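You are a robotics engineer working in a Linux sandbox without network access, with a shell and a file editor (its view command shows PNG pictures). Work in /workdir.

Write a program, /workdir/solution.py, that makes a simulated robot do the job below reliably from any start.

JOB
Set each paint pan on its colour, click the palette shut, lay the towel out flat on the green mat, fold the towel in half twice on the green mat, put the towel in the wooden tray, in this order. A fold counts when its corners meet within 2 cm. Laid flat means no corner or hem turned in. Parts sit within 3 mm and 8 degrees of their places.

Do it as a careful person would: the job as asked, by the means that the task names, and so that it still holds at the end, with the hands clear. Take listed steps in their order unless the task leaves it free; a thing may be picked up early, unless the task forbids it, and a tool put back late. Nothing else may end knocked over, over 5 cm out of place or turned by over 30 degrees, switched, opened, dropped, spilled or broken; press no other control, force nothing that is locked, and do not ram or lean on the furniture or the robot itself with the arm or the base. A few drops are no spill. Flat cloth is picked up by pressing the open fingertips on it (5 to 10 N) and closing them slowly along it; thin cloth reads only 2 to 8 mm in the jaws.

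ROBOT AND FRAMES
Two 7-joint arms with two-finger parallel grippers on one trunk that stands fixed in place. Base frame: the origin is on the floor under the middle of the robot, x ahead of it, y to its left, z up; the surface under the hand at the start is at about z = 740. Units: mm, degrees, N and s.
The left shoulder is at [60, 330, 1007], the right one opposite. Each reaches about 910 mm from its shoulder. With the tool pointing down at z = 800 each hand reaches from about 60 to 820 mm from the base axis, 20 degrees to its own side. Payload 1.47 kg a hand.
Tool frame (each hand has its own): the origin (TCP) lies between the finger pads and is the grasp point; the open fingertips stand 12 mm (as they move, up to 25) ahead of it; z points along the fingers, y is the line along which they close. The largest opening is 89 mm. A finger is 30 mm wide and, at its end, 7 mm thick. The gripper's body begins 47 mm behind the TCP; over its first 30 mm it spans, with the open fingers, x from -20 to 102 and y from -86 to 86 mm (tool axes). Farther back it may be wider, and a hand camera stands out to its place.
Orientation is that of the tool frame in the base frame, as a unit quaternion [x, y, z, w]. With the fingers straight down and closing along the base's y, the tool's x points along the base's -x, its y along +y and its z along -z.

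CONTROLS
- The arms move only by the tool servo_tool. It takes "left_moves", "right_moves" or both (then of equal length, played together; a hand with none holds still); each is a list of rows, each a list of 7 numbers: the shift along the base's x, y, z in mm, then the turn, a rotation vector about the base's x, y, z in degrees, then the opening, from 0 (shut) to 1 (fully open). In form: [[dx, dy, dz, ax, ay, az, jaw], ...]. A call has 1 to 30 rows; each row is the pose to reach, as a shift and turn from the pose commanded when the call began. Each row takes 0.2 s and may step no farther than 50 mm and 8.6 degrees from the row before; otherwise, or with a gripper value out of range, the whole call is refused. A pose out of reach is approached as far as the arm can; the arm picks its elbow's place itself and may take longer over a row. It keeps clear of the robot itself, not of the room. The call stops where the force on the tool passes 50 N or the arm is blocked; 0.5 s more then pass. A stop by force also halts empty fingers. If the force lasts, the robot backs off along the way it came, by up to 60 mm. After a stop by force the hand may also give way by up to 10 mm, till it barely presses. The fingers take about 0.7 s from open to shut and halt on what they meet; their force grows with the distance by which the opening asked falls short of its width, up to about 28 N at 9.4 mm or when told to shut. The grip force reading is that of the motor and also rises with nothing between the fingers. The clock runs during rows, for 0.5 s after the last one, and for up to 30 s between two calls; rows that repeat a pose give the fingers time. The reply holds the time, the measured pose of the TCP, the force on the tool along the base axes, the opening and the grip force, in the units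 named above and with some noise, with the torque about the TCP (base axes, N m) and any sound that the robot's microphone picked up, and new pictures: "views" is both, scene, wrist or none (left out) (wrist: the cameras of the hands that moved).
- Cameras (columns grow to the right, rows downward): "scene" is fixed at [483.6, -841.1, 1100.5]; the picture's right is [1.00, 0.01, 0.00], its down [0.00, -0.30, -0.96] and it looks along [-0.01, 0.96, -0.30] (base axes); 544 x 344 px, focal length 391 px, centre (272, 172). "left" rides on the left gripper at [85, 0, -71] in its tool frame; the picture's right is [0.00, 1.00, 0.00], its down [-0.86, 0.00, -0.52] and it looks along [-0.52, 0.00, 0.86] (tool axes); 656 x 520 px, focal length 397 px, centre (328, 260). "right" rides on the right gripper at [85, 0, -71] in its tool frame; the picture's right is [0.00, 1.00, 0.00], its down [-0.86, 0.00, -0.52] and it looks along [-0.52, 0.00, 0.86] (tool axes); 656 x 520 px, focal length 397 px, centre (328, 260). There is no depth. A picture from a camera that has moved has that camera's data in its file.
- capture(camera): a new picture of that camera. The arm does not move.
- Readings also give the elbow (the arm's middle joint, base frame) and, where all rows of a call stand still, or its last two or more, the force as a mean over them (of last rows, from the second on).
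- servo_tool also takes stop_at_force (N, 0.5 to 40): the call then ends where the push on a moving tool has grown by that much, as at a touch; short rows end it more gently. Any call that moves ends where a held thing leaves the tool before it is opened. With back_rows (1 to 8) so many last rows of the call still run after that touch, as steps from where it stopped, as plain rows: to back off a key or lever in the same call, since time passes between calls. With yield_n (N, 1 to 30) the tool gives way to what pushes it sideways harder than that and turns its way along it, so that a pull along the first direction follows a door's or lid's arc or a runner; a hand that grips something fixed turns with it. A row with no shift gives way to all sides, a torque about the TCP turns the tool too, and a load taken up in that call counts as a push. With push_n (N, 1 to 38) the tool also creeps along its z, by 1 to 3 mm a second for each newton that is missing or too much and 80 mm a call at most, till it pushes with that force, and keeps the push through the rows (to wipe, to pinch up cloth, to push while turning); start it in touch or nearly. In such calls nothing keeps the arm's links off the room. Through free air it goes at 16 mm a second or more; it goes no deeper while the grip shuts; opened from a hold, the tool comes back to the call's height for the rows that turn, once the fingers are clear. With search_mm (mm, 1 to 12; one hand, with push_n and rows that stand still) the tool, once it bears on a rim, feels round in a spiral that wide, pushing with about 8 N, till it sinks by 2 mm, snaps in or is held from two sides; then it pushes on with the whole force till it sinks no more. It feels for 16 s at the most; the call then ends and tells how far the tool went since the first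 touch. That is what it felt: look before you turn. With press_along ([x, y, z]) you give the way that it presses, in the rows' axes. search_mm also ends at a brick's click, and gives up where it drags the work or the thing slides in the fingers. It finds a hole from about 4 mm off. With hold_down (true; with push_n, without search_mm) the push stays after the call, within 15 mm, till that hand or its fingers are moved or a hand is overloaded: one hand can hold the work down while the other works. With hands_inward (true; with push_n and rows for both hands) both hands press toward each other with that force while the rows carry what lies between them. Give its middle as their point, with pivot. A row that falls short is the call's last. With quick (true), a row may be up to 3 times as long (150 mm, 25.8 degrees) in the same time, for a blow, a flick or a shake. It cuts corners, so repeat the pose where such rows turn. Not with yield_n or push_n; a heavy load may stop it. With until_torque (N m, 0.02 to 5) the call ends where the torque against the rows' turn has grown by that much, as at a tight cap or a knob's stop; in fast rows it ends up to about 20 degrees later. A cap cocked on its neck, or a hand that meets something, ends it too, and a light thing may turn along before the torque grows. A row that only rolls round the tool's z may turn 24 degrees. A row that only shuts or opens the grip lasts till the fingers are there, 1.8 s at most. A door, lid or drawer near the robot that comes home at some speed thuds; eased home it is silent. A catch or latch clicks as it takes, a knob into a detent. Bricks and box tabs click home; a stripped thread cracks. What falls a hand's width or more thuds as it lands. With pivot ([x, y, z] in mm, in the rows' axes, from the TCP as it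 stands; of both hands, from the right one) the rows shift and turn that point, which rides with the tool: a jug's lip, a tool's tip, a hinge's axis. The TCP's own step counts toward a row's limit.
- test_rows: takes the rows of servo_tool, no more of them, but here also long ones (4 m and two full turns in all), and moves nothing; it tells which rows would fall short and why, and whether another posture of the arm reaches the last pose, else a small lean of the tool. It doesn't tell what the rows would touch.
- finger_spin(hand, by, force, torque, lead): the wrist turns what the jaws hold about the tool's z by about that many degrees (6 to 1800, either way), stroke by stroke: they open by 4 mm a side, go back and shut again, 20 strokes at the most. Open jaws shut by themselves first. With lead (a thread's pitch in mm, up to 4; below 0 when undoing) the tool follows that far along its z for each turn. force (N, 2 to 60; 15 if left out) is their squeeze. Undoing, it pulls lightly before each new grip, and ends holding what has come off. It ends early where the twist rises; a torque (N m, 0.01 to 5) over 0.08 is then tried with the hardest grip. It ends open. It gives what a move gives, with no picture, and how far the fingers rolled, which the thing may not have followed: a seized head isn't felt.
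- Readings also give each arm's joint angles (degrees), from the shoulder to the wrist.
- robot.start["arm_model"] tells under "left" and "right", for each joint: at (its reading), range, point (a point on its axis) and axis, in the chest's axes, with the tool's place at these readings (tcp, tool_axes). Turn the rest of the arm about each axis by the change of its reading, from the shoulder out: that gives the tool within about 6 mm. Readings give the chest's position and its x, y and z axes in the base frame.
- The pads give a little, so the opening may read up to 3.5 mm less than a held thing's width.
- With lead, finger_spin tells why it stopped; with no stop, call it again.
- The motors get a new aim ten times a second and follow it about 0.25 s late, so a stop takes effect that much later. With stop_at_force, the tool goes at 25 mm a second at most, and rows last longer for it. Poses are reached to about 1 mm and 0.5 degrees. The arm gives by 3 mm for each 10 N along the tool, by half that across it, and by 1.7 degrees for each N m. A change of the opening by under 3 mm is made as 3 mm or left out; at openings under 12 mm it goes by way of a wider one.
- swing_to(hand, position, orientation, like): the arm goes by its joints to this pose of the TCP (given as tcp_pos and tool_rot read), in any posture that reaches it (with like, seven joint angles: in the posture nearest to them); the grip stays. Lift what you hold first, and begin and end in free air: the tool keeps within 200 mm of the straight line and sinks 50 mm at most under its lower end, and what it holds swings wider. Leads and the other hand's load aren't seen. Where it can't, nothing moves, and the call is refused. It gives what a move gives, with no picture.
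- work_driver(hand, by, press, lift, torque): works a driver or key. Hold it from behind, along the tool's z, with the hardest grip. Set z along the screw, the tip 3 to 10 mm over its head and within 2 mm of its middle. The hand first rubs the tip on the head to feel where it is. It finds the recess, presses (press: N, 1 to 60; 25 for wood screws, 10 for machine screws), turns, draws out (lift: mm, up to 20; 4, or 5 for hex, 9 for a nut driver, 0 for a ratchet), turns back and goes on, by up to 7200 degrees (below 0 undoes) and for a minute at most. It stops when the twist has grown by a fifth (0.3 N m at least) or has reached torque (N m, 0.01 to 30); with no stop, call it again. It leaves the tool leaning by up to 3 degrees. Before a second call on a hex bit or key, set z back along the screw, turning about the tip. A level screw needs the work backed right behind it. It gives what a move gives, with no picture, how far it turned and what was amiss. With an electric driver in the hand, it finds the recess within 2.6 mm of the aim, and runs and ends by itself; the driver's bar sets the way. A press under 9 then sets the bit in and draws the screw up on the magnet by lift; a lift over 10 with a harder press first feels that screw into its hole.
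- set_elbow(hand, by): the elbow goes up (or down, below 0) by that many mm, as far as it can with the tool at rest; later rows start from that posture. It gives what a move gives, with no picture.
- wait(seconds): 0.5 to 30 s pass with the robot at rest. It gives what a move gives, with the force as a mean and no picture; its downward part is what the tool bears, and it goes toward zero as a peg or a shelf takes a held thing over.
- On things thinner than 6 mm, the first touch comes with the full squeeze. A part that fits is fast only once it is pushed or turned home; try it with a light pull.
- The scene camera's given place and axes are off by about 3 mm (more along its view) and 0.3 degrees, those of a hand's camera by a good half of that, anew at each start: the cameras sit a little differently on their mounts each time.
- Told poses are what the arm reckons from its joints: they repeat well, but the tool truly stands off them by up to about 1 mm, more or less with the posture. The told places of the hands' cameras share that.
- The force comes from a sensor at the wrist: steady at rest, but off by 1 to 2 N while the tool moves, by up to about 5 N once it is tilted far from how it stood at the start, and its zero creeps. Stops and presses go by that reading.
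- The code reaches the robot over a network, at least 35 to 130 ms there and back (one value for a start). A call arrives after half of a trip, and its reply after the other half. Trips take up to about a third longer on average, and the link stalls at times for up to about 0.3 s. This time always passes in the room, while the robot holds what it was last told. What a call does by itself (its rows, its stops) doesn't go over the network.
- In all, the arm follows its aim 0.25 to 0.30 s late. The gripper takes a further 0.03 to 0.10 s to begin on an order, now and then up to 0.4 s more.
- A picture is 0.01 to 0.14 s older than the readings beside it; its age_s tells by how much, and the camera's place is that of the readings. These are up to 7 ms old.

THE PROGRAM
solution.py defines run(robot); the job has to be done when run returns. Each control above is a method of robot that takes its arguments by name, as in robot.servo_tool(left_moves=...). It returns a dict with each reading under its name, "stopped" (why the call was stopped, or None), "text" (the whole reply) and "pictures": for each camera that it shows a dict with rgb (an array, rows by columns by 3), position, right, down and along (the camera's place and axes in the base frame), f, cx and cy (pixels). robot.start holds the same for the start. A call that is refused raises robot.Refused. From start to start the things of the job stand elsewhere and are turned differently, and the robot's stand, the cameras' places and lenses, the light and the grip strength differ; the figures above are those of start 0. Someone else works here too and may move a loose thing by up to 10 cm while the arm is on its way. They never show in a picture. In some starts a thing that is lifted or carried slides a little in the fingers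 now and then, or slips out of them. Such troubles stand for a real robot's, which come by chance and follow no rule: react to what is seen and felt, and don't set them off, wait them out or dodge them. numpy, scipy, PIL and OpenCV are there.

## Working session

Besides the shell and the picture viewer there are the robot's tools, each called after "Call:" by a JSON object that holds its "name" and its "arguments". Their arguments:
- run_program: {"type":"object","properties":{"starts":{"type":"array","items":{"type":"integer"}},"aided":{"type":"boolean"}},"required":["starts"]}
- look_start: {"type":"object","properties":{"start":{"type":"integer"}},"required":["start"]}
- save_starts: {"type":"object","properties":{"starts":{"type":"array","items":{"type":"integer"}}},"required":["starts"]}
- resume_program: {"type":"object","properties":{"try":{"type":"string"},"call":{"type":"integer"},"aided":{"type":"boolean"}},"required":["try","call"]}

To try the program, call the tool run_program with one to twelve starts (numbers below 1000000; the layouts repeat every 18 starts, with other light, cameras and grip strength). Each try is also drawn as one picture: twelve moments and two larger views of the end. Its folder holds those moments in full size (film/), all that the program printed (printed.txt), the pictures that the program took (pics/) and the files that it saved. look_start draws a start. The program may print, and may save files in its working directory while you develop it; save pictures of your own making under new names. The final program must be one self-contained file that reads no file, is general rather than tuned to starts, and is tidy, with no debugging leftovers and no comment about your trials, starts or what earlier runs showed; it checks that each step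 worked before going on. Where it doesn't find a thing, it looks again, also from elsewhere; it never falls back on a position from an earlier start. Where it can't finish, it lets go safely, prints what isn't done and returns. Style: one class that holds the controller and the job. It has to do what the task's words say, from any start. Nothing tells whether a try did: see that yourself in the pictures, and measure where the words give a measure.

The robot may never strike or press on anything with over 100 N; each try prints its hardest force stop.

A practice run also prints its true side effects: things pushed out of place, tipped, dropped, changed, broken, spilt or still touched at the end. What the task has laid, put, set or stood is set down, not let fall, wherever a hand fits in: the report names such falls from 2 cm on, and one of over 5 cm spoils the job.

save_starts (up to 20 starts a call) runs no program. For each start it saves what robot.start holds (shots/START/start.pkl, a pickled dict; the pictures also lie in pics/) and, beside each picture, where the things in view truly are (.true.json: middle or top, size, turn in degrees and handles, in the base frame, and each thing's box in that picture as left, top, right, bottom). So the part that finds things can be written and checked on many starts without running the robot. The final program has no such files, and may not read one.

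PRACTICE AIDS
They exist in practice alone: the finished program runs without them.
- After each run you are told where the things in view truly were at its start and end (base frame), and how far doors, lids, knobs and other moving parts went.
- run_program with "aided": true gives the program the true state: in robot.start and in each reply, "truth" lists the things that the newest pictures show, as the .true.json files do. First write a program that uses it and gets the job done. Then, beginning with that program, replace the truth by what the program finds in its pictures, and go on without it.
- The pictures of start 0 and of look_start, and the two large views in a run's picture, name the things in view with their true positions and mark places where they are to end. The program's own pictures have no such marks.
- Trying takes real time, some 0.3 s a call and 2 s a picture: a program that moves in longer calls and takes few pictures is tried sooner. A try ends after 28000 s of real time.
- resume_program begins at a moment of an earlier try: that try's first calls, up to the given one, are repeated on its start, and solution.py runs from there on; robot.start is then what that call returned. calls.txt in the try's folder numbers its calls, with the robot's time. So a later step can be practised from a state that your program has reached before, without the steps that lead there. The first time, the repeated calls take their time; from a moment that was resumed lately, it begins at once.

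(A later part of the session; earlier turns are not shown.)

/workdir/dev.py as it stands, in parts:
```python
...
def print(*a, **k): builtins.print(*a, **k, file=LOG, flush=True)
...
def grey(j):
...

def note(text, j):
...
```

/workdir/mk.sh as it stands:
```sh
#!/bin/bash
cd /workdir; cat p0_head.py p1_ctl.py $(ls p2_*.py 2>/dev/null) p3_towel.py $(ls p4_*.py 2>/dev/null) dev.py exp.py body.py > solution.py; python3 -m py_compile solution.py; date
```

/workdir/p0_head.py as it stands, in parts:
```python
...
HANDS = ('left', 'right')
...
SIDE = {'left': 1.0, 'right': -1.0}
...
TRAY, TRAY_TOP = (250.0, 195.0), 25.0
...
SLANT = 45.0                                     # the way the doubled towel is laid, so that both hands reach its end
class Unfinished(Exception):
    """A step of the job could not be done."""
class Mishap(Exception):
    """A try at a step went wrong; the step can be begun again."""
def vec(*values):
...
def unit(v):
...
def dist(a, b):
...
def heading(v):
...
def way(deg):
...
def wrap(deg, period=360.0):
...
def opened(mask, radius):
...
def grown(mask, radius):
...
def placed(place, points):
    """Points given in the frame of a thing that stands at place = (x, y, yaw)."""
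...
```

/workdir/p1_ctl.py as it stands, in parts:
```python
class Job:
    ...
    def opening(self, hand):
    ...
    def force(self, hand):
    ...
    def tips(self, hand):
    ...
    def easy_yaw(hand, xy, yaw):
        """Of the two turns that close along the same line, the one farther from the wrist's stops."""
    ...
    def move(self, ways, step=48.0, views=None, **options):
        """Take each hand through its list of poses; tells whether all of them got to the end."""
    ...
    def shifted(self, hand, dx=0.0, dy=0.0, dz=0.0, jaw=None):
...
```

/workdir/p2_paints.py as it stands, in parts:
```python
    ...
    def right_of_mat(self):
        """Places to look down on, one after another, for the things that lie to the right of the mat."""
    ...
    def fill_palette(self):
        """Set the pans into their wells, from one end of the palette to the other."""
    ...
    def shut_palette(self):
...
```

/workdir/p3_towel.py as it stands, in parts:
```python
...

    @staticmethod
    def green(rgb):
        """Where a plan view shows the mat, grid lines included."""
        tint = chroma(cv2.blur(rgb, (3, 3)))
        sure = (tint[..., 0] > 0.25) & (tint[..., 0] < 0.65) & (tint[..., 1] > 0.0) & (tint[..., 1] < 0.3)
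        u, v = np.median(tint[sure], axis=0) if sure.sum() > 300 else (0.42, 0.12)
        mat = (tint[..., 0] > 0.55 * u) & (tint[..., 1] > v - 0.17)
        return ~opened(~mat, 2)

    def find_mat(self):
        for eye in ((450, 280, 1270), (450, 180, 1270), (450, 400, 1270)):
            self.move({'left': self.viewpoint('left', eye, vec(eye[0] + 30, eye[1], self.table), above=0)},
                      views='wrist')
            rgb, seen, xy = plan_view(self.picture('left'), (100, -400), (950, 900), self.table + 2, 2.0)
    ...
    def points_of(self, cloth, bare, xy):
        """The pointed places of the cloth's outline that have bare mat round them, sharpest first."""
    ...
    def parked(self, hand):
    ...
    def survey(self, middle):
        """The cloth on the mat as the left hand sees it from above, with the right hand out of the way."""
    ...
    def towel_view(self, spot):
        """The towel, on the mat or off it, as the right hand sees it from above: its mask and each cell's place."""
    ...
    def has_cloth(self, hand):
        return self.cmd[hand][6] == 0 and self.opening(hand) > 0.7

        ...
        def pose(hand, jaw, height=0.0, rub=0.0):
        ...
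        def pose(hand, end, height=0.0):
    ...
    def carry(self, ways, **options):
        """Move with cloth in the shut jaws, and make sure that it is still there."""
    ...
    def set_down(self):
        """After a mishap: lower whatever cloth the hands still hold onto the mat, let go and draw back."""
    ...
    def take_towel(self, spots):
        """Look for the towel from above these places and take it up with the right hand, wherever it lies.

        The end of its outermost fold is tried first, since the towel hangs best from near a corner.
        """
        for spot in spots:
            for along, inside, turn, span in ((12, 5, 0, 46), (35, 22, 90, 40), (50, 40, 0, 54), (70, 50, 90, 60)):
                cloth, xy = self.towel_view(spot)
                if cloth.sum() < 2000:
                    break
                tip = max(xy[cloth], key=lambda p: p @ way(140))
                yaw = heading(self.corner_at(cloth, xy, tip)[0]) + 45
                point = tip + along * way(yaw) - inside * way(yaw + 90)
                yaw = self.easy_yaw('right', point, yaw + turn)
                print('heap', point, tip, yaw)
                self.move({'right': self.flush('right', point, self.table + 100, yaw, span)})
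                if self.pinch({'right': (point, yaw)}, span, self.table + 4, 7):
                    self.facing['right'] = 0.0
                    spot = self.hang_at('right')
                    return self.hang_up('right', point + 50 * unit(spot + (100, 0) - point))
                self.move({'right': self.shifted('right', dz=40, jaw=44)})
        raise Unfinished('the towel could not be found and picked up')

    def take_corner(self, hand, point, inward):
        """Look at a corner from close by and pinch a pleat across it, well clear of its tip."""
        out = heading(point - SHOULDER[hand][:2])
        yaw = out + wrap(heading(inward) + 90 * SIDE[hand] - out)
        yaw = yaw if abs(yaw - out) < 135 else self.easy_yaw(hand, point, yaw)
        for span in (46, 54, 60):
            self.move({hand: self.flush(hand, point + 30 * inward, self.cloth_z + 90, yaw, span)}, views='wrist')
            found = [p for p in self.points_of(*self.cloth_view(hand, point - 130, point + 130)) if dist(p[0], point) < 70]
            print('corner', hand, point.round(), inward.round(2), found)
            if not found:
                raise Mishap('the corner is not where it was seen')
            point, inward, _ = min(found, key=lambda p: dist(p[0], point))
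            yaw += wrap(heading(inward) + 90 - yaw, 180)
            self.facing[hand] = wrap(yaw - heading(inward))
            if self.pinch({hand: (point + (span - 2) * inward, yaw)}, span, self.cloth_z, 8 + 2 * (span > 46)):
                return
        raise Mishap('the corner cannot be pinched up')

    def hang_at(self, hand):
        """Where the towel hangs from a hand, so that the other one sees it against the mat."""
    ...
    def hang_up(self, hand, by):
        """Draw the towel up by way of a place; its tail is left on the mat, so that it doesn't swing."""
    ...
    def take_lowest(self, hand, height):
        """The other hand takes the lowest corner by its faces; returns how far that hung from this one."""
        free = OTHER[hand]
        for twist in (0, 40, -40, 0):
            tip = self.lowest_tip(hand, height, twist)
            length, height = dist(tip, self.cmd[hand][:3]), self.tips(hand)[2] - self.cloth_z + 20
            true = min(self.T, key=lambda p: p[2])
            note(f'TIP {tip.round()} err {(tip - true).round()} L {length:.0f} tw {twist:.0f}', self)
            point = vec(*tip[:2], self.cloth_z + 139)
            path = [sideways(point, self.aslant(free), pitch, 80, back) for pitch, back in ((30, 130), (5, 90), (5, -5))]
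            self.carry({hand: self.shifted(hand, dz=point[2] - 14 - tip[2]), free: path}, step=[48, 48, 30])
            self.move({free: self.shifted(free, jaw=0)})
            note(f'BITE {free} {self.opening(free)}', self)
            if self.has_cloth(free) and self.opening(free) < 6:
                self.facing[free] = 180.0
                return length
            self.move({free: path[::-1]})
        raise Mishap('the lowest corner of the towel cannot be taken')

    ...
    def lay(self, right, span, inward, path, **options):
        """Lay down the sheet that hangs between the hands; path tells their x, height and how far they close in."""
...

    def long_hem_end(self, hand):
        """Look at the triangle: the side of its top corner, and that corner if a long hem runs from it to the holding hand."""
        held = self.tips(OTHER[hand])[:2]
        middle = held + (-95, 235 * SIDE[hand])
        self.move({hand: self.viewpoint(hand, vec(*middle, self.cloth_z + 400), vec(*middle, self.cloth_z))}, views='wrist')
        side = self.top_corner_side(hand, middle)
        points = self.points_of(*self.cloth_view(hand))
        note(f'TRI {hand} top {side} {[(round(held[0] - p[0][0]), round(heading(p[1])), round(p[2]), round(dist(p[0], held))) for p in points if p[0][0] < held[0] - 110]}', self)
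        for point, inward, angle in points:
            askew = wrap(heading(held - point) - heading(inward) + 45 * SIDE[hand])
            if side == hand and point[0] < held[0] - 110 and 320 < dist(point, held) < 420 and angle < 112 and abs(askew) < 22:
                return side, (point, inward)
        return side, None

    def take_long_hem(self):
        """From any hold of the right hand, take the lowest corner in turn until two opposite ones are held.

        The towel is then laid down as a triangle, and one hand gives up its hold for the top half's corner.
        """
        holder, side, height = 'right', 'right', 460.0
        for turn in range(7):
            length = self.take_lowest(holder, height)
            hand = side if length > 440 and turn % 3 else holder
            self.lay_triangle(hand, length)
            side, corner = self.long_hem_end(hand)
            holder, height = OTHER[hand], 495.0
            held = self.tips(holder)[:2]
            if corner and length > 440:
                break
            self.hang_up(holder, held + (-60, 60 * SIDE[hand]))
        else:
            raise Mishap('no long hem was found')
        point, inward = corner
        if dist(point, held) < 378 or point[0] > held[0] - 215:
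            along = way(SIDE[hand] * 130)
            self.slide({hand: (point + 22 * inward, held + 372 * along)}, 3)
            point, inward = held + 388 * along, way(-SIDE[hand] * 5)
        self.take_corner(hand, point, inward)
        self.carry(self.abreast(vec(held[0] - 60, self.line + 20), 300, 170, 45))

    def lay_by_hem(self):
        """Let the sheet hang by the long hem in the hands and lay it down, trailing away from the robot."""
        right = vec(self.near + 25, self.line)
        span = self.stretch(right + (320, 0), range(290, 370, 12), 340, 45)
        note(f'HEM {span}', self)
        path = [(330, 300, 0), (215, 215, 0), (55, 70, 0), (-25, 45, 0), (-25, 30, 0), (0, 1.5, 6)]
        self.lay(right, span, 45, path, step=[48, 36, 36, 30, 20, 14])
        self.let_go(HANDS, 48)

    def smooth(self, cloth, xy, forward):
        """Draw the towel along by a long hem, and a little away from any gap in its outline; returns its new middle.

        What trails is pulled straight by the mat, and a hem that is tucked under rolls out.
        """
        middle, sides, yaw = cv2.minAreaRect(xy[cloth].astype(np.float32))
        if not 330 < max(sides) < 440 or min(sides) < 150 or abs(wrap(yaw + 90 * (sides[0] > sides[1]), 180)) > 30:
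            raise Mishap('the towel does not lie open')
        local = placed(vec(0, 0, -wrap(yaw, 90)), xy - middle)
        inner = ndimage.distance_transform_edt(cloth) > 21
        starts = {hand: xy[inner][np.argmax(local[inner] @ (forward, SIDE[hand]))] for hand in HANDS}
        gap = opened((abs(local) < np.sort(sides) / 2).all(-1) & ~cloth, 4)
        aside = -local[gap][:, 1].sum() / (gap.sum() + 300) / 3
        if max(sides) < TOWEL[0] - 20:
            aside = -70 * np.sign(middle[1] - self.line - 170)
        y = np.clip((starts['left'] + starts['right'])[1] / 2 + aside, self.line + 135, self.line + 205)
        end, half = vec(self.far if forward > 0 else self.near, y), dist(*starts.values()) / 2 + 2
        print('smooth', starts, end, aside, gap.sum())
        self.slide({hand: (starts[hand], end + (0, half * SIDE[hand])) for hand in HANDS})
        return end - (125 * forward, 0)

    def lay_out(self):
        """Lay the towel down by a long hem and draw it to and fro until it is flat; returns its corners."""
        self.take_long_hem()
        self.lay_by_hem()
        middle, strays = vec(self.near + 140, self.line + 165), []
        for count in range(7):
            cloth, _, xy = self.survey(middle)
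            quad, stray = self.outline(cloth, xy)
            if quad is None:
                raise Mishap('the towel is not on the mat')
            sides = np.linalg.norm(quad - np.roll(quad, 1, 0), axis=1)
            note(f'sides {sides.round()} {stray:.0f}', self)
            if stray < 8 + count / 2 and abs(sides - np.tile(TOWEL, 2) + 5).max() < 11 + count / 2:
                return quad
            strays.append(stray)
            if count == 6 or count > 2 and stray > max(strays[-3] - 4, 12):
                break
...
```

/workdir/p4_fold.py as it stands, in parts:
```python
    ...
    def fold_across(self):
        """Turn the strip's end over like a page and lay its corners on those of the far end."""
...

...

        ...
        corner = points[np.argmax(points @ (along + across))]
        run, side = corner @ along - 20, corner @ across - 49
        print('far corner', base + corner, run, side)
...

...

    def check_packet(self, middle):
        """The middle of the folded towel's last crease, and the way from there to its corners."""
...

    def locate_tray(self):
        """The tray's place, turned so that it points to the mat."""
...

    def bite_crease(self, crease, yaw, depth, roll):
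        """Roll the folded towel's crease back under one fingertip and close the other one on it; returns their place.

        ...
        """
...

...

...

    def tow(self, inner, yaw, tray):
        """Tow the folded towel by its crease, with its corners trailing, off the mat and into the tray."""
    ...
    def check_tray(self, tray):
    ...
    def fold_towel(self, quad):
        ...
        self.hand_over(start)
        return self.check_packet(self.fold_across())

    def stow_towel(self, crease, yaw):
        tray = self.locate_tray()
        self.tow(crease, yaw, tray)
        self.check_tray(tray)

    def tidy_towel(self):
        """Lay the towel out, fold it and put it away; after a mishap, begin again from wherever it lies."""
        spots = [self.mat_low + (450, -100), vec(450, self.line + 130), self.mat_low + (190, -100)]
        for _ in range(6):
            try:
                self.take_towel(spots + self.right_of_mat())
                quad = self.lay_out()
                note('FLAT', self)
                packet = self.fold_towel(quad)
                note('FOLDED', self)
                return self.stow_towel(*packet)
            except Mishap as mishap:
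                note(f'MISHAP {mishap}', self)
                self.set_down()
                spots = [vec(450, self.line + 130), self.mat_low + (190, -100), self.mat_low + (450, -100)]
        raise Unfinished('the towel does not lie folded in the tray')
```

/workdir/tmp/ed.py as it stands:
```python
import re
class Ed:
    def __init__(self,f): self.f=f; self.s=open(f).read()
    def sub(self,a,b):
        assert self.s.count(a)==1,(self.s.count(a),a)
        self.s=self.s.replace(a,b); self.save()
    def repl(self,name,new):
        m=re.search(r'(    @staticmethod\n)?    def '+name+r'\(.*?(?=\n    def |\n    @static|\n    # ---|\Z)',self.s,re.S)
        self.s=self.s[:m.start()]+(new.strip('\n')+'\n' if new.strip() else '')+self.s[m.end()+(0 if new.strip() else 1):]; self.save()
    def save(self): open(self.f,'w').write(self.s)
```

```bash
cd /workdir && cp p3_towel.py tmp/p3_v5.py && cp p4_fold.py tmp/p4_v2.py && python3 - <<'EOF'
import sys; sys.path.insert(0,'tmp')
from ed import Ed
e = Ed('p3_towel.py')
e.sub("self.opening(hand) > 0.7", "self.opening(hand) > 0.55")
e.sub("path = [(330, 300, 0), (215, 215, 0), (55, 70, 0), (-25, 45, 0), (-25, 30, 0), (0, 1.5, 6)]\n        self.lay(right, span, 45, path, step=[48, 36, 36, 30, 20, 14])",
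      "path = [(330, 300, 0), (215, 215, 0), (75, 70, 0), (15, 25, 0), (-15, 1.5, 6)]\n        self.lay(right, span, 45, path, step=[48, 36, 36, 24, 14])")
e.sub("""        inner = ndimage.distance_transform_edt(cloth) > 21
        starts = {hand: xy[inner][np.argmax(local[inner] @ (forward, SIDE[hand]))] for hand in HANDS}
        gap = opened((abs(local) < np.sort(sides) / 2).all(-1) & ~cloth, 4)
""", """        gap = opened((abs(local) < np.sort(sides) / 2).all(-1) & ~cloth, 4)
        inner = (ndimage.distance_transform_edt(cloth) > 21) & ~grown(gap, 52)
        starts = {hand: xy[inner][np.argmax(local[inner] @ (forward, SIDE[hand]))] for hand in HANDS}
""")
e.sub("angle < 112 and abs(askew) < 22", "angle < 112 + 4 * doubt and abs(askew) < 22")
e.sub("def long_hem_end(self, hand):", "def long_hem_end(self, hand, doubt):")
e.sub("side, corner = self.long_hem_end(hand)", "side, corner = self.long_hem_end(hand, turn)")
e.sub("""    def take_long_hem(self):
        \"\"\"From any hold of the right hand, take""", """    def take_long_hem(self, holder):
        \"\"\"From any hold of one hand, take""")
e.sub("holder, side, height = 'right', 'right', 460.0", "side, height = 'right', 460.0")
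e.sub("""    def lay_out(self):
        \"\"\"Lay the towel down by a long hem and draw it to and fro until it is flat; returns its corners.\"\"\"
        self.take_long_hem()
""", """    def lay_out(self, holder):
        \"\"\"Lay the towel down by a long hem and draw it to and fro until it is flat; returns its corners.\"\"\"
        self.take_long_hem(holder)
""")
e.sub("""            true = min(self.T, key=lambda p: p[2])
            note(f'TIP {tip.round()} err {(tip - true).round()} L {length:.0f} tw {twist:.0f}', self)
""", """            note(f'TIP {tip.round()} L {length:.0f} tw {twist:.0f}', self)
""")
e.sub("""                    spot = self.hang_at('right')
                    return self.hang_up('right', point + 50 * unit(spot + (100, 0) - point))
""", """                    self.hang_up('right', point + 50 * unit(self.hang_at('right') + (100, 0) - point))
                    return 'right'
""")
e.sub("    def take_corner(self, hand, point, inward):", '''    def retake_towel(self, toward):
        """Take the towel up anew, if it can be by the top layer of its corner that lies this way; returns the hand."""
        middle = vec(450, self.line + 170)
        points = self.points_of(*self.survey(middle))
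        if not points:
            return self.take_towel([middle, self.mat_low + (190, -100), self.mat_low + (450, -100)])
        point, inward, _ = max(points, key=lambda p: p[0] @ way(toward) - 4 * max(p[2] - 100, 0))
        hand = 'left' if point[1] > 60 else 'right'
        self.take_corner(hand, point, inward)
        self.hang_up(hand, point + 100 * unit(middle - point))
        return hand

    def take_corner(self, hand, point, inward):''')

e = Ed('p4_fold.py')
e.sub("corner @ along - 20, corner @ across - 49", "corner @ along - 18, corner @ across - 51")
e.repl('check_packet', '''    @staticmethod
    def crease_of(points, yaw):
        """From the points of the folded towel: the middle of its last crease, and the way from there to its corners."""
        if len(points) < 5000:
            raise Mishap('the folded towel is not where it should be')
        yaw += wrap(cv2.minAreaRect(points.astype(np.float32))[2] - yaw, 90)
        run, side = points @ way(yaw), points @ way(yaw + 90)
        print('packet', yaw, np.ptp(run), np.ptp(side), len(points))
        if not (180 < np.ptp(run) < 222 and 135 < np.ptp(side) < 175):
            raise Mishap('the folds are not even')
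        middle = np.percentile(side, (2, 98)).mean()
        return run[abs(side - middle) < 15].min() * way(yaw) + middle * way(yaw + 90), yaw
''')
e.repl('bite_crease', '''    def bite_crease(self, crease, yaw, depth):
        """Roll the folded towel's crease back under one fingertip and close the other one on it; returns their place.

        So the hold is on the bottom layer, and the upper ones ride on that without being drawn back.
        """
        turned, span = self.easy_yaw('right', crease, yaw + 90), depth + 29

        def bite(inner, jaw, height, rub=0.0):
            return self.pose('right', crease + (inner - jaw / 2) * way(yaw) + rub * way(yaw + 90),
                             self.cloth_z + height + 2.8 - jaw / 32, turned, jaw, lean=3.6 * way(yaw))

        self.move({'right': [bite(depth, span, height) for height in (80, 28, 8, 0, 0, 0)],
                   'left': self.parked('left')}, step=[48] + [30] * 5)
        height = -np.clip(0.3 * (3 - self.force('right')[2]), -4, 3)
        jaws = (*np.arange(span, 12, -5), 0, 0, 0, 0)
        self.carry({'right': [bite(depth + roll, span, height) for roll in (0, 5, 10, 15)]
                    + [bite(depth + 15, jaw, height, 0.6 * (-1) ** k) for k, jaw in enumerate(jaws)]})
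        self.carry({'right': [self.shifted('right', dz=12)] * 2})
        note(f'CREASE {self.opening("right")} {self.state["right_finger_force"]}', self)
        return crease + (depth + 15) * way(yaw)
''')
e.repl('tow', '''    def tow(self, hold, yaw, tray):
        """Tow the folded towel by its crease, with its corners trailing, off the mat and into the tray."""
        turned = self.cmd['right'][3]

        def towing(xy, height, back, lean):
            return self.pose('right', xy, self.cloth_z + height, turned + wrap(back - yaw), 0, lean=lean * way(back))

        ends = [hold + 130 * way(yaw), placed(tray, (140, 0))]
        if (ends[0] - ends[1]) @ way(tray[2]) > 40:
            bend = dist(*ends) / 2.6
            tail = interpolate.CubicHermiteSpline((0, 1), ends, [-3 * bend * way(yaw), -3 * bend * way(tray[2])])
            self.carry({'right': [towing(tail(t) + 130 * unit(tail(t, 1)), min(60, 20 + 160 * t), heading(-tail(t, 1)),
                                         min(40, 10 + 96 * t)) for t in np.linspace(0, 1, 9)]}, step=36)
        self.carry({'right': [towing(placed(tray, (run, 0)), height, tray[2], lean)
                              for run, height, lean in ((-28, 50, 40), (-78, 22, 35), (-78, 15, 35))]}, step=24)
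        loose, back = self.shifted('right', jaw=16), -way(tray[2])
        self.move({'right': [loose, loose, loose + vec(*(18 * back), 22, 0, 0, 0, 0),
                             loose + vec(*(45 * back), 90, 0, 0, 0, 0)]}, step=[20, 20, 15, 40])
''')
e.sub("        return self.check_packet(self.fold_across())", "        cloth, _, xy = self.survey(self.fold_across())\n        return self.crease_of(xy[cloth], SLANT)")
e.repl('stow_towel', '''    def stow_towel(self, crease, yaw):
        """Take the folded towel into the tray; where it slips out, take its crease again."""
        tray = self.locate_tray()
        for depth in (18, 20, 22, 24):
            try:
                self.tow(self.bite_crease(crease, yaw, depth), yaw, tray)
                break
            except Mishap as mishap:
                note(f'MISHAP {mishap}', self)
                yaw += wrap(self.cmd['right'][3] - 90 - yaw, 180)
                middle = self.tips('right')[:2] + 70 * way(yaw)
                self.move({'right': self.shifted('right', dz=60, jaw=30)})
                cloth, xy = self.towel_view(middle)
                crease, yaw = self.crease_of(xy[cloth], yaw)
                run = (crease - tray[:2]) @ way(tray[2])
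                if run < -70:
                    break
                if abs(run - TRAY[0] / 2) < 45:
                    raise
        self.check_tray(tray)
''')
e.repl('tidy_towel', '''    def tidy_towel(self):
        """Lay the towel out, fold it and put it away; after a mishap, begin again from wherever it lies."""
        for count in range(ATTEMPTS):
            try:
                if count == 0:
                    holder = self.take_towel([self.mat_low + (450, -100), *self.right_of_mat(), vec(450, self.line + 170)])
                else:
                    holder = self.retake_towel((100, 10, 190)[(count - 1) % 3])
                quad = self.lay_out(holder)
                note('FLAT', self)
                packet = self.fold_towel(quad)
                note('FOLDED', self)
                return self.stow_towel(*packet)
            except Mishap as mishap:
                note(f'MISHAP {mishap}', self)
                self.set_down()
        raise Unfinished('the towel does not lie folded in the tray')
''')
EOF
: > exp.py; cat > body.py <<'EOF'
ATTEMPTS = 1
def run(robot):
    j = Job(robot)
    j.find_mat(); grey(j)
    try:
        j.tidy_towel()
        note('DONE', j)
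    except (Unfinished, Mishap) as e:
        builtins.print('UNFINISHED', e)
EOF
./mk.sh; cat p2_paints.py
```

```text
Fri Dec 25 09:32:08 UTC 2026

    # ------------------------------------------------------------------ seeing the paints

    def look_down(self, xy, height, hand='right'):
        """A picture from straight above a place."""
        if self.tips(hand)[2] < self.table + 100:
            self.move({hand: self.shifted(hand, dz=60)})
        self.move({hand: self.viewpoint(hand, vec(*xy, self.table + height), vec(*xy, self.table), above=0)},
                  views='wrist')
        pic = self.picture(hand)
        self.untwist(hand)
        return pic

    def right_of_mat(self):
        """Places to look down on, one after another, for the things that lie to the right of the mat."""
        middle = vec(self.mat[:, 0].mean() + 70, self.mat_low[1] - 110)
        return [middle + shift for shift in ((0, 0), (-110, -130), (110, -130), (60, 110), (-150, 60))]

    @staticmethod
    def whole_view(pic, z, cell=1.0):
        reach = 0.8 * (pic['position'][2] - z)
        return plan_view(pic, pic['position'][:2] - reach, pic['position'][:2] + reach, z, cell)

    def ground(self, place, along):
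        """The height of what the palette or its lid lies on, at points along it; an end may be on the mat."""
        ends = [2.0 * self.on_mat(placed(place, (end, 0)), 2) for end in (-LID[0] / 2, LID[0] / 2)]
        return self.table + np.interp(along, (-LID[0] / 2, LID[0] / 2), ends)

    def fit_palette(self, pic, guess):
        """The palette's place, from the edges of its white frame and of its empty wells."""
        frame = border(FRAME, gap=2.0)
        edges = np.concatenate([frame] + [frame[frame[:, 2] != 0]] * 2 + [
            border(WELL, (PITCH * (k - WELLS // 2), 0), 2.0) * (1, 1, -1, -1) for k in range(self.filled, WELLS)])
        white = np.log(pic['rgb'].min(2) + 25.0) / 0.6
        return fit_edges(pic, white, edges, guess, self.ground(guess, edges[:, 0]) + FRAME_TOP, (4.0, 2.0),
                         wall=FRAME_TOP - PAN_SEAT)

    def find_palette(self, pic):
        rgb, seen, xy = self.whole_view(pic, self.table + FRAME_TOP, 1.5)
        white = np.where(seen, rgb.min(2), np.median(rgb.min(2)[seen]))
        grid = np.stack(np.meshgrid(*[np.arange(-92, 93, 1.5)] * 2, indexing='ij'), -1)
        found = []
        for yaw in np.arange(0, 180, 3):
            along, across = abs(grid @ way(yaw)), abs(grid @ way(yaw + 90))
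            frame = (along < FRAME[0] / 2) & (across < FRAME[1] / 2)
            frame &= ~((across < WELL[1] / 2) & (abs(wrap(along, PITCH)) < WELL[0] / 2) & (along < WELLS * PITCH / 2))
            rest = (along < FRAME[0] / 2 + 4) & (across < FRAME[1] / 2 + 5) & ~frame
            match = cv2.filter2D(white, -1, (frame / frame.sum() - rest / rest.sum()).astype(np.float32))
            found.append((match.max(), *xy.reshape(-1, 2)[match.argmax()], yaw))
        _, x, y, yaw = max(found)
        near = 90.0 if self.palette is None else self.palette[2]
        yaw = near + wrap(yaw - near, 180)
        place, score = max((self.fit_palette(pic, vec(*placed(vec(x, y, yaw), (shift, 0)), yaw))
                            for shift in (-PITCH, 0, PITCH)), key=lambda fit: fit[1])
        print('palette', place.round(1), round(score, 2))
        return place if score > 0.35 else None

    def survey_palette(self):
        """Find the palette and look at it from close by; returns that picture."""
        spots = self.right_of_mat()
        for spot in spots if self.palette is None else [None] + spots:
            place = self.palette if spot is None else self.find_palette(self.look_down(spot, 430))
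            if place is not None:
                pic = self.look_down(place[:2] - (10, 0), 230 + 10 * self.filled)
                place = self.find_palette(pic)
            if place is not None:
                self.palette = place
                return pic
        raise Unfinished('the palette was not found')

    def well(self, k):
        return vec(*placed(self.palette, (PITCH * (k - WELLS // 2), 0)), self.palette[2])

    def well_floor(self, k):
        return self.ground(self.palette, PITCH * (k - WELLS // 2)) + PAN_SEAT

    def over_palette(self, xy, margin):
        local = placed(vec(0, 0, -self.palette[2]), xy[:2] - self.palette[:2])
        return (abs(local) < np.divide(LID, 2) + margin).all()

    def read_marks(self):
        """Note the colour in each empty well and the frame's white; its known size tells how the camera sits."""
        pic = self.survey_palette()
        self.sunk['right'] = max(np.arange(-8.0, 9), key=lambda d: self.fit_palette(
            dict(pic, position=pic['position'] + d * pic['along']), self.palette)[1])
        pic['position'] += self.sunk['right'] * pic['along']
        self.palette = self.fit_palette(pic, self.palette)[0]
        print('sunk', self.sunk)
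        self.marks = [colour_at(pic, self.well(k), (8, 16), self.well_floor(k)) for k in range(WELLS)]
        strip = vec(*placed(self.palette, (0, (FRAME[1] + WELL[1]) / 4)), self.palette[2])
        self.white = colour_at(pic, strip, (150, 1), self.table + FRAME_TOP)
        tints = chroma(pic['rgb'][pic['clear']])
        self.grey = np.median(tints[(abs(tints) < 0.2).all(1)], axis=0)
        print('marks', np.array(self.marks).tolist(), self.white)

    def unlike(self, colour, k):
        """How far a paint's hue is from that of a well; glare makes paint paler but leaves its hue."""
        paint, mark = (c / self.white - (c / self.white).mean() for c in (colour, self.marks[k]))
        if np.linalg.norm(mark) < 0.08:
            return np.linalg.norm(paint) / 0.08
        return dist(unit(paint), unit(mark)) / 0.35 + max(0.0, 0.1 - np.linalg.norm(paint)) / 0.03

    @staticmethod
    def fit_pan(pic, guess, z, slack=(3.0, 9.0)):
        """A pan's place from the edges of its paint, how well they fit, and the paint's colour."""
        colour = colour_at(pic, guess, (8, 16), z)
        apart = np.linalg.norm(pic['rgb'] - colour.astype(np.float32), axis=-1)
        place, score = fit_edges(pic, -np.minimum(apart / 50, 1.5), border(SLAB), guess, z, slack)
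        return place, score, colour_at(pic, place, (10, 20), z)

    @staticmethod
    def fit_held_pan(pic, guess, z):
        """The place of the pan in the fingers, whose foot is at z, from the white side that faces the camera."""
        edges = np.array([row for y in np.linspace(-11, 11, 12) for row in ((8.3, y, 1, 0, 0), (7.0, y, -1, 0, 13.6))]
                         + [(8.0, 15 * s, 0, s, h) for h in np.linspace(7, 13, 7) for s in (-1, 1)])
        white = np.log(pic['rgb'].min(2) + 25.0) / 0.4
        return fit_edges(dict(pic, clear=True), white, edges[:, :4], guess, z + edges[:, 4], (7.0, 5.0), 0.5)

    def has_rim(self, pic, place, z, colour):
        """Whether a patch of colour has a pan's white rim round it."""
        ring = placed(place, border(np.add(SLAB, 1.6))[:, :2])
        px = project(pic, np.column_stack([ring, np.full(len(ring), z - 0.7)])).astype(np.float32) - 0.5
        rim = np.median(cv2.remap(pic['rgb'], px[None], None, cv2.INTER_LINEAR).min(2))
        grey = np.ptp(colour) < 0.2 * colour.max()
        return rim > max((1.5 if grey else 0.85) * colour.min(), 0.5 * self.white.min())

    def find_pans(self, pic):
        """Even patches of a pan's size with a white rim: their places, colours and how well their edges fit."""
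        z = self.table + PAN_TOP
        rgb, seen, xy = self.whole_view(pic, z, 0.7)
        smooth = cv2.GaussianBlur(rgb, (0, 0), 1.0)
        steep = np.sqrt(sum(cv2.Sobel(smooth, -1, *d) ** 2 for d in ((0, 1), (1, 0))).sum(2)) / 8
        pans = []
        for level in (14, 9, 6, 4):
            for guess in boxes(opened(seen & (steep < level), 2), xy, np.subtract(SLAB, 3), 4.5):
                if all(dist(guess[:2], pan[0][:2]) > 10 for pan in pans):
                    place, score, colour = self.fit_pan(pic, guess, z)
                    if score > 0.28 and self.has_rim(pic, place, z, colour):
                        pans.append((place, colour, score))
        return pans

    def locate_pans(self):
        """Where the pans for the empty wells are; they are sought on the palette itself last of all."""
        wells, pans = range(self.filled, WELLS), []

        def match(pans):
            cost = np.array([[min(self.unlike(colour, k) - score, 3.0) for _, colour, score in pans] for k in wells])
            print(cost.round(1).min(1) if pans else None, len(pans))
            return {wells[a]: pans[b][0] for a, b in zip(*optimize.linear_sum_assignment(cost)) if cost[a, b] < 1.0}

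        for spot in self.right_of_mat():
            pans += [pan for pan in self.find_pans(self.look_down(spot, 400))
                     if not self.over_palette(pan[0], 0) and all(dist(pan[0][:2], other[0][:2]) > 12 for other in pans)]
            if len(match(pans)) == len(wells):
                return match(pans)
        return {**match(self.find_pans(self.look_down(self.palette[:2], 260))), **match(pans)}

    def is_seated(self, pic, k):
        z = self.well_floor(k) + PAN_TOP
        place, score, colour = self.fit_pan(pic, self.well(k), z, (3.0, 6.0))
        print('well', k, (place - self.well(k)).round(1), round(score, 2), colour, round(self.unlike(colour, k), 1))
        return (score > 0.33 and self.has_rim(pic, place, z, colour) and self.unlike(colour, k) < 1.2
                and dist(place[:2], self.well(k)[:2]) < 4 and abs(place[2] - self.palette[2]) < 7)

    def count_seated(self):
        """How many wells, from the first on, hold their pans; one that should but seems not to gets a second look."""
        pic = self.survey_palette()
        for k in range(WELLS):
            if not self.is_seated(pic, k):
                if k >= self.filled or not self.is_seated(self.look_down(self.well(k)[:2], 220), k):
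                    return k
        return WELLS

    def find_toppled(self, near, height):
        """The white patch of a pan's size that is nearest to a place: its place, turned its long way, and length."""
        pic = self.look_down(near[:2], height)
        rgb, seen, xy = plan_view(pic, near[:2] - height / 2, near[:2] + height / 2, self.table + 20, 0.5)
        light = rgb.min(2)
        white = seen & (light > (np.percentile(light[seen], 60) + np.percentile(light[seen], 99.9)) / 2)
        labels, count = ndimage.label(opened(white & (light > 0.8 * rgb.max(2)), 9))
        found = []
        for k in range(count):
            middle, sides, yaw = cv2.minAreaRect(xy[labels == k + 1].astype(np.float32))
            if 15 < max(sides) < 42 and min(sides) < 30:
                found.append((vec(*middle, yaw + 90 * (sides[0] > sides[1])), max(sides)))
        print('toppled', found)
        return min(found, key=lambda patch: dist(patch[0][:2], near[:2]), default=(None, None))

    def teal(self, rgb):
        """About 1 on the lid and 0 on the table, the mat and whatever is white."""
        tint = chroma(rgb) - chroma(self.white)
        return np.clip(np.minimum((tint[..., 0] - 0.1) / 0.4, (0.11 - tint[..., 1]) / 0.14), 0, 1)

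    def fit_lid(self, pic, guess, z, slack):
        return fit_edges(pic, 1.5 * self.teal(pic['rgb']), border(LID, gap=2.0), guess, z - 1, slack, 1.0, LID_TOP - 2)

    def locate_lid(self):
        z = self.table + LID_TOP
        for spot in self.right_of_mat():
            pic = self.look_down(spot - (0, 80), 400)
            rgb, seen, xy = self.whole_view(pic, z)
            teal = opened(seen & (self.teal(cv2.blur(rgb, (3, 3))) > 0.5), 6)
            for guess in boxes(teal, xy, np.add(LID, 4), 18):
                place, score = self.fit_lid(pic, guess, z, (9.0, 3.0))
                print('lid', guess.round(1), place.round(1), round(score, 2))
                if score > 0.2:
                    return place
        raise Unfinished('the lid was not found')

    # ------------------------------------------------------------------ handling the pans and the lid

    def holding(self, place, z, hold):
        """The right hand's pose that brings the thing in it to a place, with the fingertips at the height z."""
        yaw = place[2] - hold[2]
        return self.pose('right', placed(vec(*place[:2], yaw), -hold[:2]), z, yaw,
                         lean=placed(vec(0, 0, yaw), hold[3:]))

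    def hold_on(self, place):
        """How a thing at this place sits in the right hand: its place and the tool's lean, in the hand's frame."""
        pose = self.measured('right')
        back = vec(0, 0, -pose[3])
        tips = pose[:3] + axes(pose)[:, 2] * ahead(self.cmd['right'][6])
        return vec(*placed(back, place[:2] - tips[:2]), wrap(place[2] - pose[3], 180),
                   *placed(back, self.cmd['right'][4:6]))

    def lower(self, pose, force):
        """Feel the right hand's way down to a pose; returns how far above it the hand met something."""
        self.move({'right': pose}, step=3.0, stop_at_force=force)
        return self.measured('right')[2] - pose[2] + 0.3 * max(0.0, self.force('right')[2] - force)

    def feel(self, xy, yaw, high, low):
        """The height at which the right hand's shut fingertips meet something, coming down from high."""
        self.move({'right': [self.pose('right', xy, high + 20, yaw, 0), self.pose('right', xy, high, yaw, 0)]})
        return low + self.lower(self.pose('right', xy, low), 3)

    def hover(self, place, height, jaw, unsure):
        """Look at a thing from close by; returns the height of its foot, which is felt where it is unsure."""
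        foot = self.table + sum(self.on_mat(place[:2], margin) for margin in (-8, 8))
        self.move({'right': self.shifted('right', dz=max(0.0, self.table + 58 - self.tips('right')[2]))})
        if unsure:
            top = self.feel(place[:2], place[2], self.table + height + 30, self.table + height - 3)
            foot = top - height - 1 if top > foot + height + 3.5 else foot
        self.move({'right': self.pose('right', place[:2], foot + height + 44, place[2], jaw)}, views='wrist')
        return foot

    def grasp(self, xy, z, yaw, width, known=True):
        """From above, take a thing of this width, or of about this width, between the right hand's fingertips."""
        jaw, self.gripped = width + 10, width
        self.move({'right': [self.pose('right', xy, z + 22, yaw, jaw)]})
        if not self.move({'right': self.pose('right', xy, z, yaw, jaw)}, step=6, stop_at_force=6):
            raise Mishap('something is in the way of the fingers')
        rise = ahead(width) - ahead(jaw)
        self.move({'right': [self.shifted('right', dz=rise, jaw=j) for j in (jaw, width - 12 if known else 1)]})
        self.gripped = width if known else max(self.opening('right'), 16)
        self.check_grip()
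        if z < self.table + 11:
            self.taken = self.cmd['right'].copy()

    def check_grip(self):
        if not -5 < self.opening('right') - self.gripped < 2.5:
            raise Mishap('the fingers do not hold it')

    def release(self):
        jaw = max(self.gripped, self.opening('right')) + 9 if self.cmd['right'][6] < self.gripped else None
        self.move({'right': [self.shifted('right', dz=0.5, jaw=jaw), self.shifted('right', dz=45, jaw=jaw)]}, step=25)

    def seat(self, place, z, hold, short, force):
        """Lower what the right hand holds into its place, trying a little to the sides where it meets a rim."""
        rim = 0.0
        for offset in ((0, 0), (1.3, 0), (-1.3, 0), (0, 1.4), (0, -1.4), (2.6, 0), (-2.6, 0),
                       (2, 1.8), (2, -1.8), (-2, 1.8), (-2, -1.8)):
            pose = self.holding(vec(*placed(place, self.bias + offset), place[2]), z, hold)
            above = pose + vec(0, 0, max(2 * short + 5, rim + 3), 0, 0, 0, 0)
            self.move({'right': [self.shifted('right', dz=3 * any(offset)), above, above]}, step=12)
            self.check_grip()
            left = self.lower(pose - vec(0, 0, 1, 0, 0, 0, 0), force) - 1
            print('seat', offset, round(left, 1))
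            self.check_grip()
            if left < max(short, rim - 2 * short):
                self.bias = 0.9 * self.bias + 0.6 * vec(*offset)
                return
            rim = max(rim, left)
        self.bias = vec(0, 0)
        raise Mishap('it does not go in')

    def put_back(self):
        """After a mishap: set down what the right hand may still hold where it was taken, and draw the hand up."""
        if 0 < self.cmd['right'][6] < self.opening('right') - 5 and self.taken is not None:
            pose = vec(*self.taken[:6], self.cmd['right'][6])
            above = pose + vec(0, 0, 28, 0, 0, 0, 0)
            self.move({'right': [self.shifted('right', dz=max(0.0, above[2] - self.cmd['right'][2])), above]})
            self.lower(pose, 4)
        self.release()

    def set_pan(self, k, place, unsure):
        """Take the pan at a place by its ends and set it into its well, with the fingers clear of the pan before."""
        out = heading(place[:2] - SHOULDER['right'][:2]) + 50
        place = vec(*place[:2], out + wrap(place[2] - out, 180))
        foot = self.hover(place, PAN_TOP, 40, unsure)
        place, score, colour = self.fit_pan(self.picture('right'), place, foot + PAN_TOP, (5.0, 9.0))
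        print('near', k, place.round(1), round(score, 2), colour)
        if score < 0.25 or self.unlike(colour, k) > 1.5:
            raise Mishap('the pan is not where it was seen')
        self.grasp(placed(place, (6.0 * (k > 0), 0)), foot + 7.5, place[2], PAN_LENGTH)
        hold, high = self.hold_on(place), max(self.table + 35, foot + 18)
        self.move({'right': [self.shifted('right', dz=high - foot - 7.5), self.holding(self.well(k), high, hold)]},
                  step=[30, 40], views='wrist')
        self.check_grip()
        pic, pose = self.picture('right'), self.measured('right')
        place, score = self.fit_held_pan(pic, vec(*self.well(k)[:2], pose[3]), pose[2] - ahead(PAN_LENGTH) - 7.5)
        palette, fit = self.fit_palette(pic, self.palette)
        print('held', place.round(1), round(score, 2), 'palette', palette.round(1), round(fit, 2), hold.round(1), self.hold_on(place).round(1))
        if min(fit, score) < 0.35:
            raise Mishap('the pan or its well is not where it should be')
        self.palette = palette
        self.seat(self.well(k), self.well_floor(k) + 7.5, self.hold_on(place), 2.4, 4)
        self.release()

    def turn_upright(self, near):
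        """Roll a toppled pan over on the mat, face by face, until it shows its paint."""
        spot = self.mat_low + (230, 90)
        for _ in range(5):
            place, _ = self.find_toppled(near, 330)
            place, length = (None, None) if place is None else self.find_toppled(place, 200)
            if place is None:
                return
            yaw = 50 + wrap(place[2] - 50, 180)
            top = self.feel(place[:2], yaw, self.table + 55, self.table + 10)
            self.move({'right': self.shifted('right', dz=15)})
            self.grasp(place[:2] + 5 * way(yaw), top - 10, yaw, length + 2, known=False)
            rolled = [self.pose('right', spot, self.table + z, 15, lean=65 * way(15)) for z in (30, 17.5)]
            high = max(self.table + 33, top + 5)
            self.move({'right': [self.shifted('right', dz=high - top + 10), self.pose('right', spot, high, 15), rolled[0]]})
            self.lower(rolled[1], 3)
            self.release()
            near = spot

    def fill_palette(self):
        """Set the pans into their wells, from one end of the palette to the other."""
        self.read_marks()
        doubtful, lost = None, self.palette
        for _ in range(10):
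            places = self.locate_pans()
            try:
                if self.filled not in places:
                    self.turn_upright(lost)
                while self.filled in places:
                    self.set_pan(self.filled, places[self.filled], self.filled == doubtful)
                    self.filled += 1
            except Mishap as mishap:
                print('MISHAP', mishap)
                lost = self.tips('right')
                self.put_back()
            self.filled = doubtful = self.count_seated()
            if self.filled == WELLS:
                return
        raise Unfinished('not every pan is in its well')

    def put_lid_on(self, place, unsure):
        """Take the lid, look at the palette from both sides with the lid in the hand, and lower it on."""
        out = heading(place[:2] - SHOULDER['right'][:2]) + 30
        place = vec(*place[:2], out + wrap(place[2] - out, 180))
        foot = self.hover(vec(*placed(place, (15, 0)), place[2]), LID_TOP, 62, unsure)
        place, score = self.fit_lid(self.picture('right'), place, foot + LID_TOP, (7.0, 3.0))
        print('lid near', place.round(1), score)
        if score < 0.25:
            raise Mishap('the lid is not where it was seen')
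        self.grasp(placed(place, (15, 0)), foot + 8, place[2], LID[1])
        hold, high, sights = self.hold_on(place), max(self.table + 39, foot + 20), []
        self.move({'right': self.shifted('right', dz=high - foot - 8)}, step=30)
        for side in (-66, 66):
            beside = vec(*placed(self.palette, (0, side)), self.palette[2])
            self.move({'right': self.holding(beside, high, hold)}, step=40, views='wrist')
            self.check_grip()
            pic = self.picture('right')
            palette, fit = self.fit_palette(pic, self.palette)
            place, score = self.fit_lid(pic, beside, self.measured('right')[2] - ahead(LID[1]) + LID_TOP - 8, (7.0, 4.0))
            print('held', place.round(1), round(score, 2), 'palette', palette.round(1), round(fit, 2), hold.round(1), self.hold_on(place).round(1))
            if min(fit, score) < 0.25:
                raise Mishap('the lid or the palette is not where it should be')
            sights.append(palette)
        self.palette, self.bias = np.mean(sights, axis=0), vec(0, 0)
        self.seat(self.palette, self.well_floor(WELLS // 2) + 8, self.hold_on(place), 5.0, 8)
        self.release()

    def press_lid(self):
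        """Press the lid that lies on the palette until it has snapped home."""
        for along, push in ((0, 26), (-45, 26), (45, 26), (0, 38)):
            top = self.ground(self.palette, along) + PAN_SEAT + LID_TOP
            proud = self.feel(placed(self.palette, (along, 0)), self.palette[2], top + 13, top - 4) - top
            print('lid top', proud)
            if -3 < proud < 9:
                self.move({'right': [self.cmd['right']] * 7}, push_n=push)
            self.move({'right': self.shifted('right', dz=30)})
            if not -3 < proud < 9:
                break
            if proud < 3 and ('snap' in self.heard or 'click' in self.heard or push > 30):
                return
        raise Mishap('the lid does not snap shut')

    def shut_palette(self):
        self.taken = None
        for turn in range(6):
            place, self.heard = self.locate_lid(), ''
            try:
                if turn and not self.over_palette(place, 25):
                    self.survey_palette()
                self.put_lid_on(place, turn > 0)
                return self.press_lid()
            except Mishap as mishap:
                print('MISHAP', mishap)
                self.put_back()
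        raise Unfinished('the palette is not shut')
```

```bash
cd /workdir && cat > body.py <<'EOF'
ATTEMPTS = 1
def run(robot):
    j = Job(robot)
    j.find_mat()
    try:
        j.fill_palette(); note('PANS', j)
        j.shut_palette(); note('LID', j)
        j.tidy_towel()
        note('DONE', j)
    except (Unfinished, Mishap) as e:
        builtins.print('UNFINISHED', e)
EOF
cp body.py tmp/body_whole.py; ./mk.sh
```

```text
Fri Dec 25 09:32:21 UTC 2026
```

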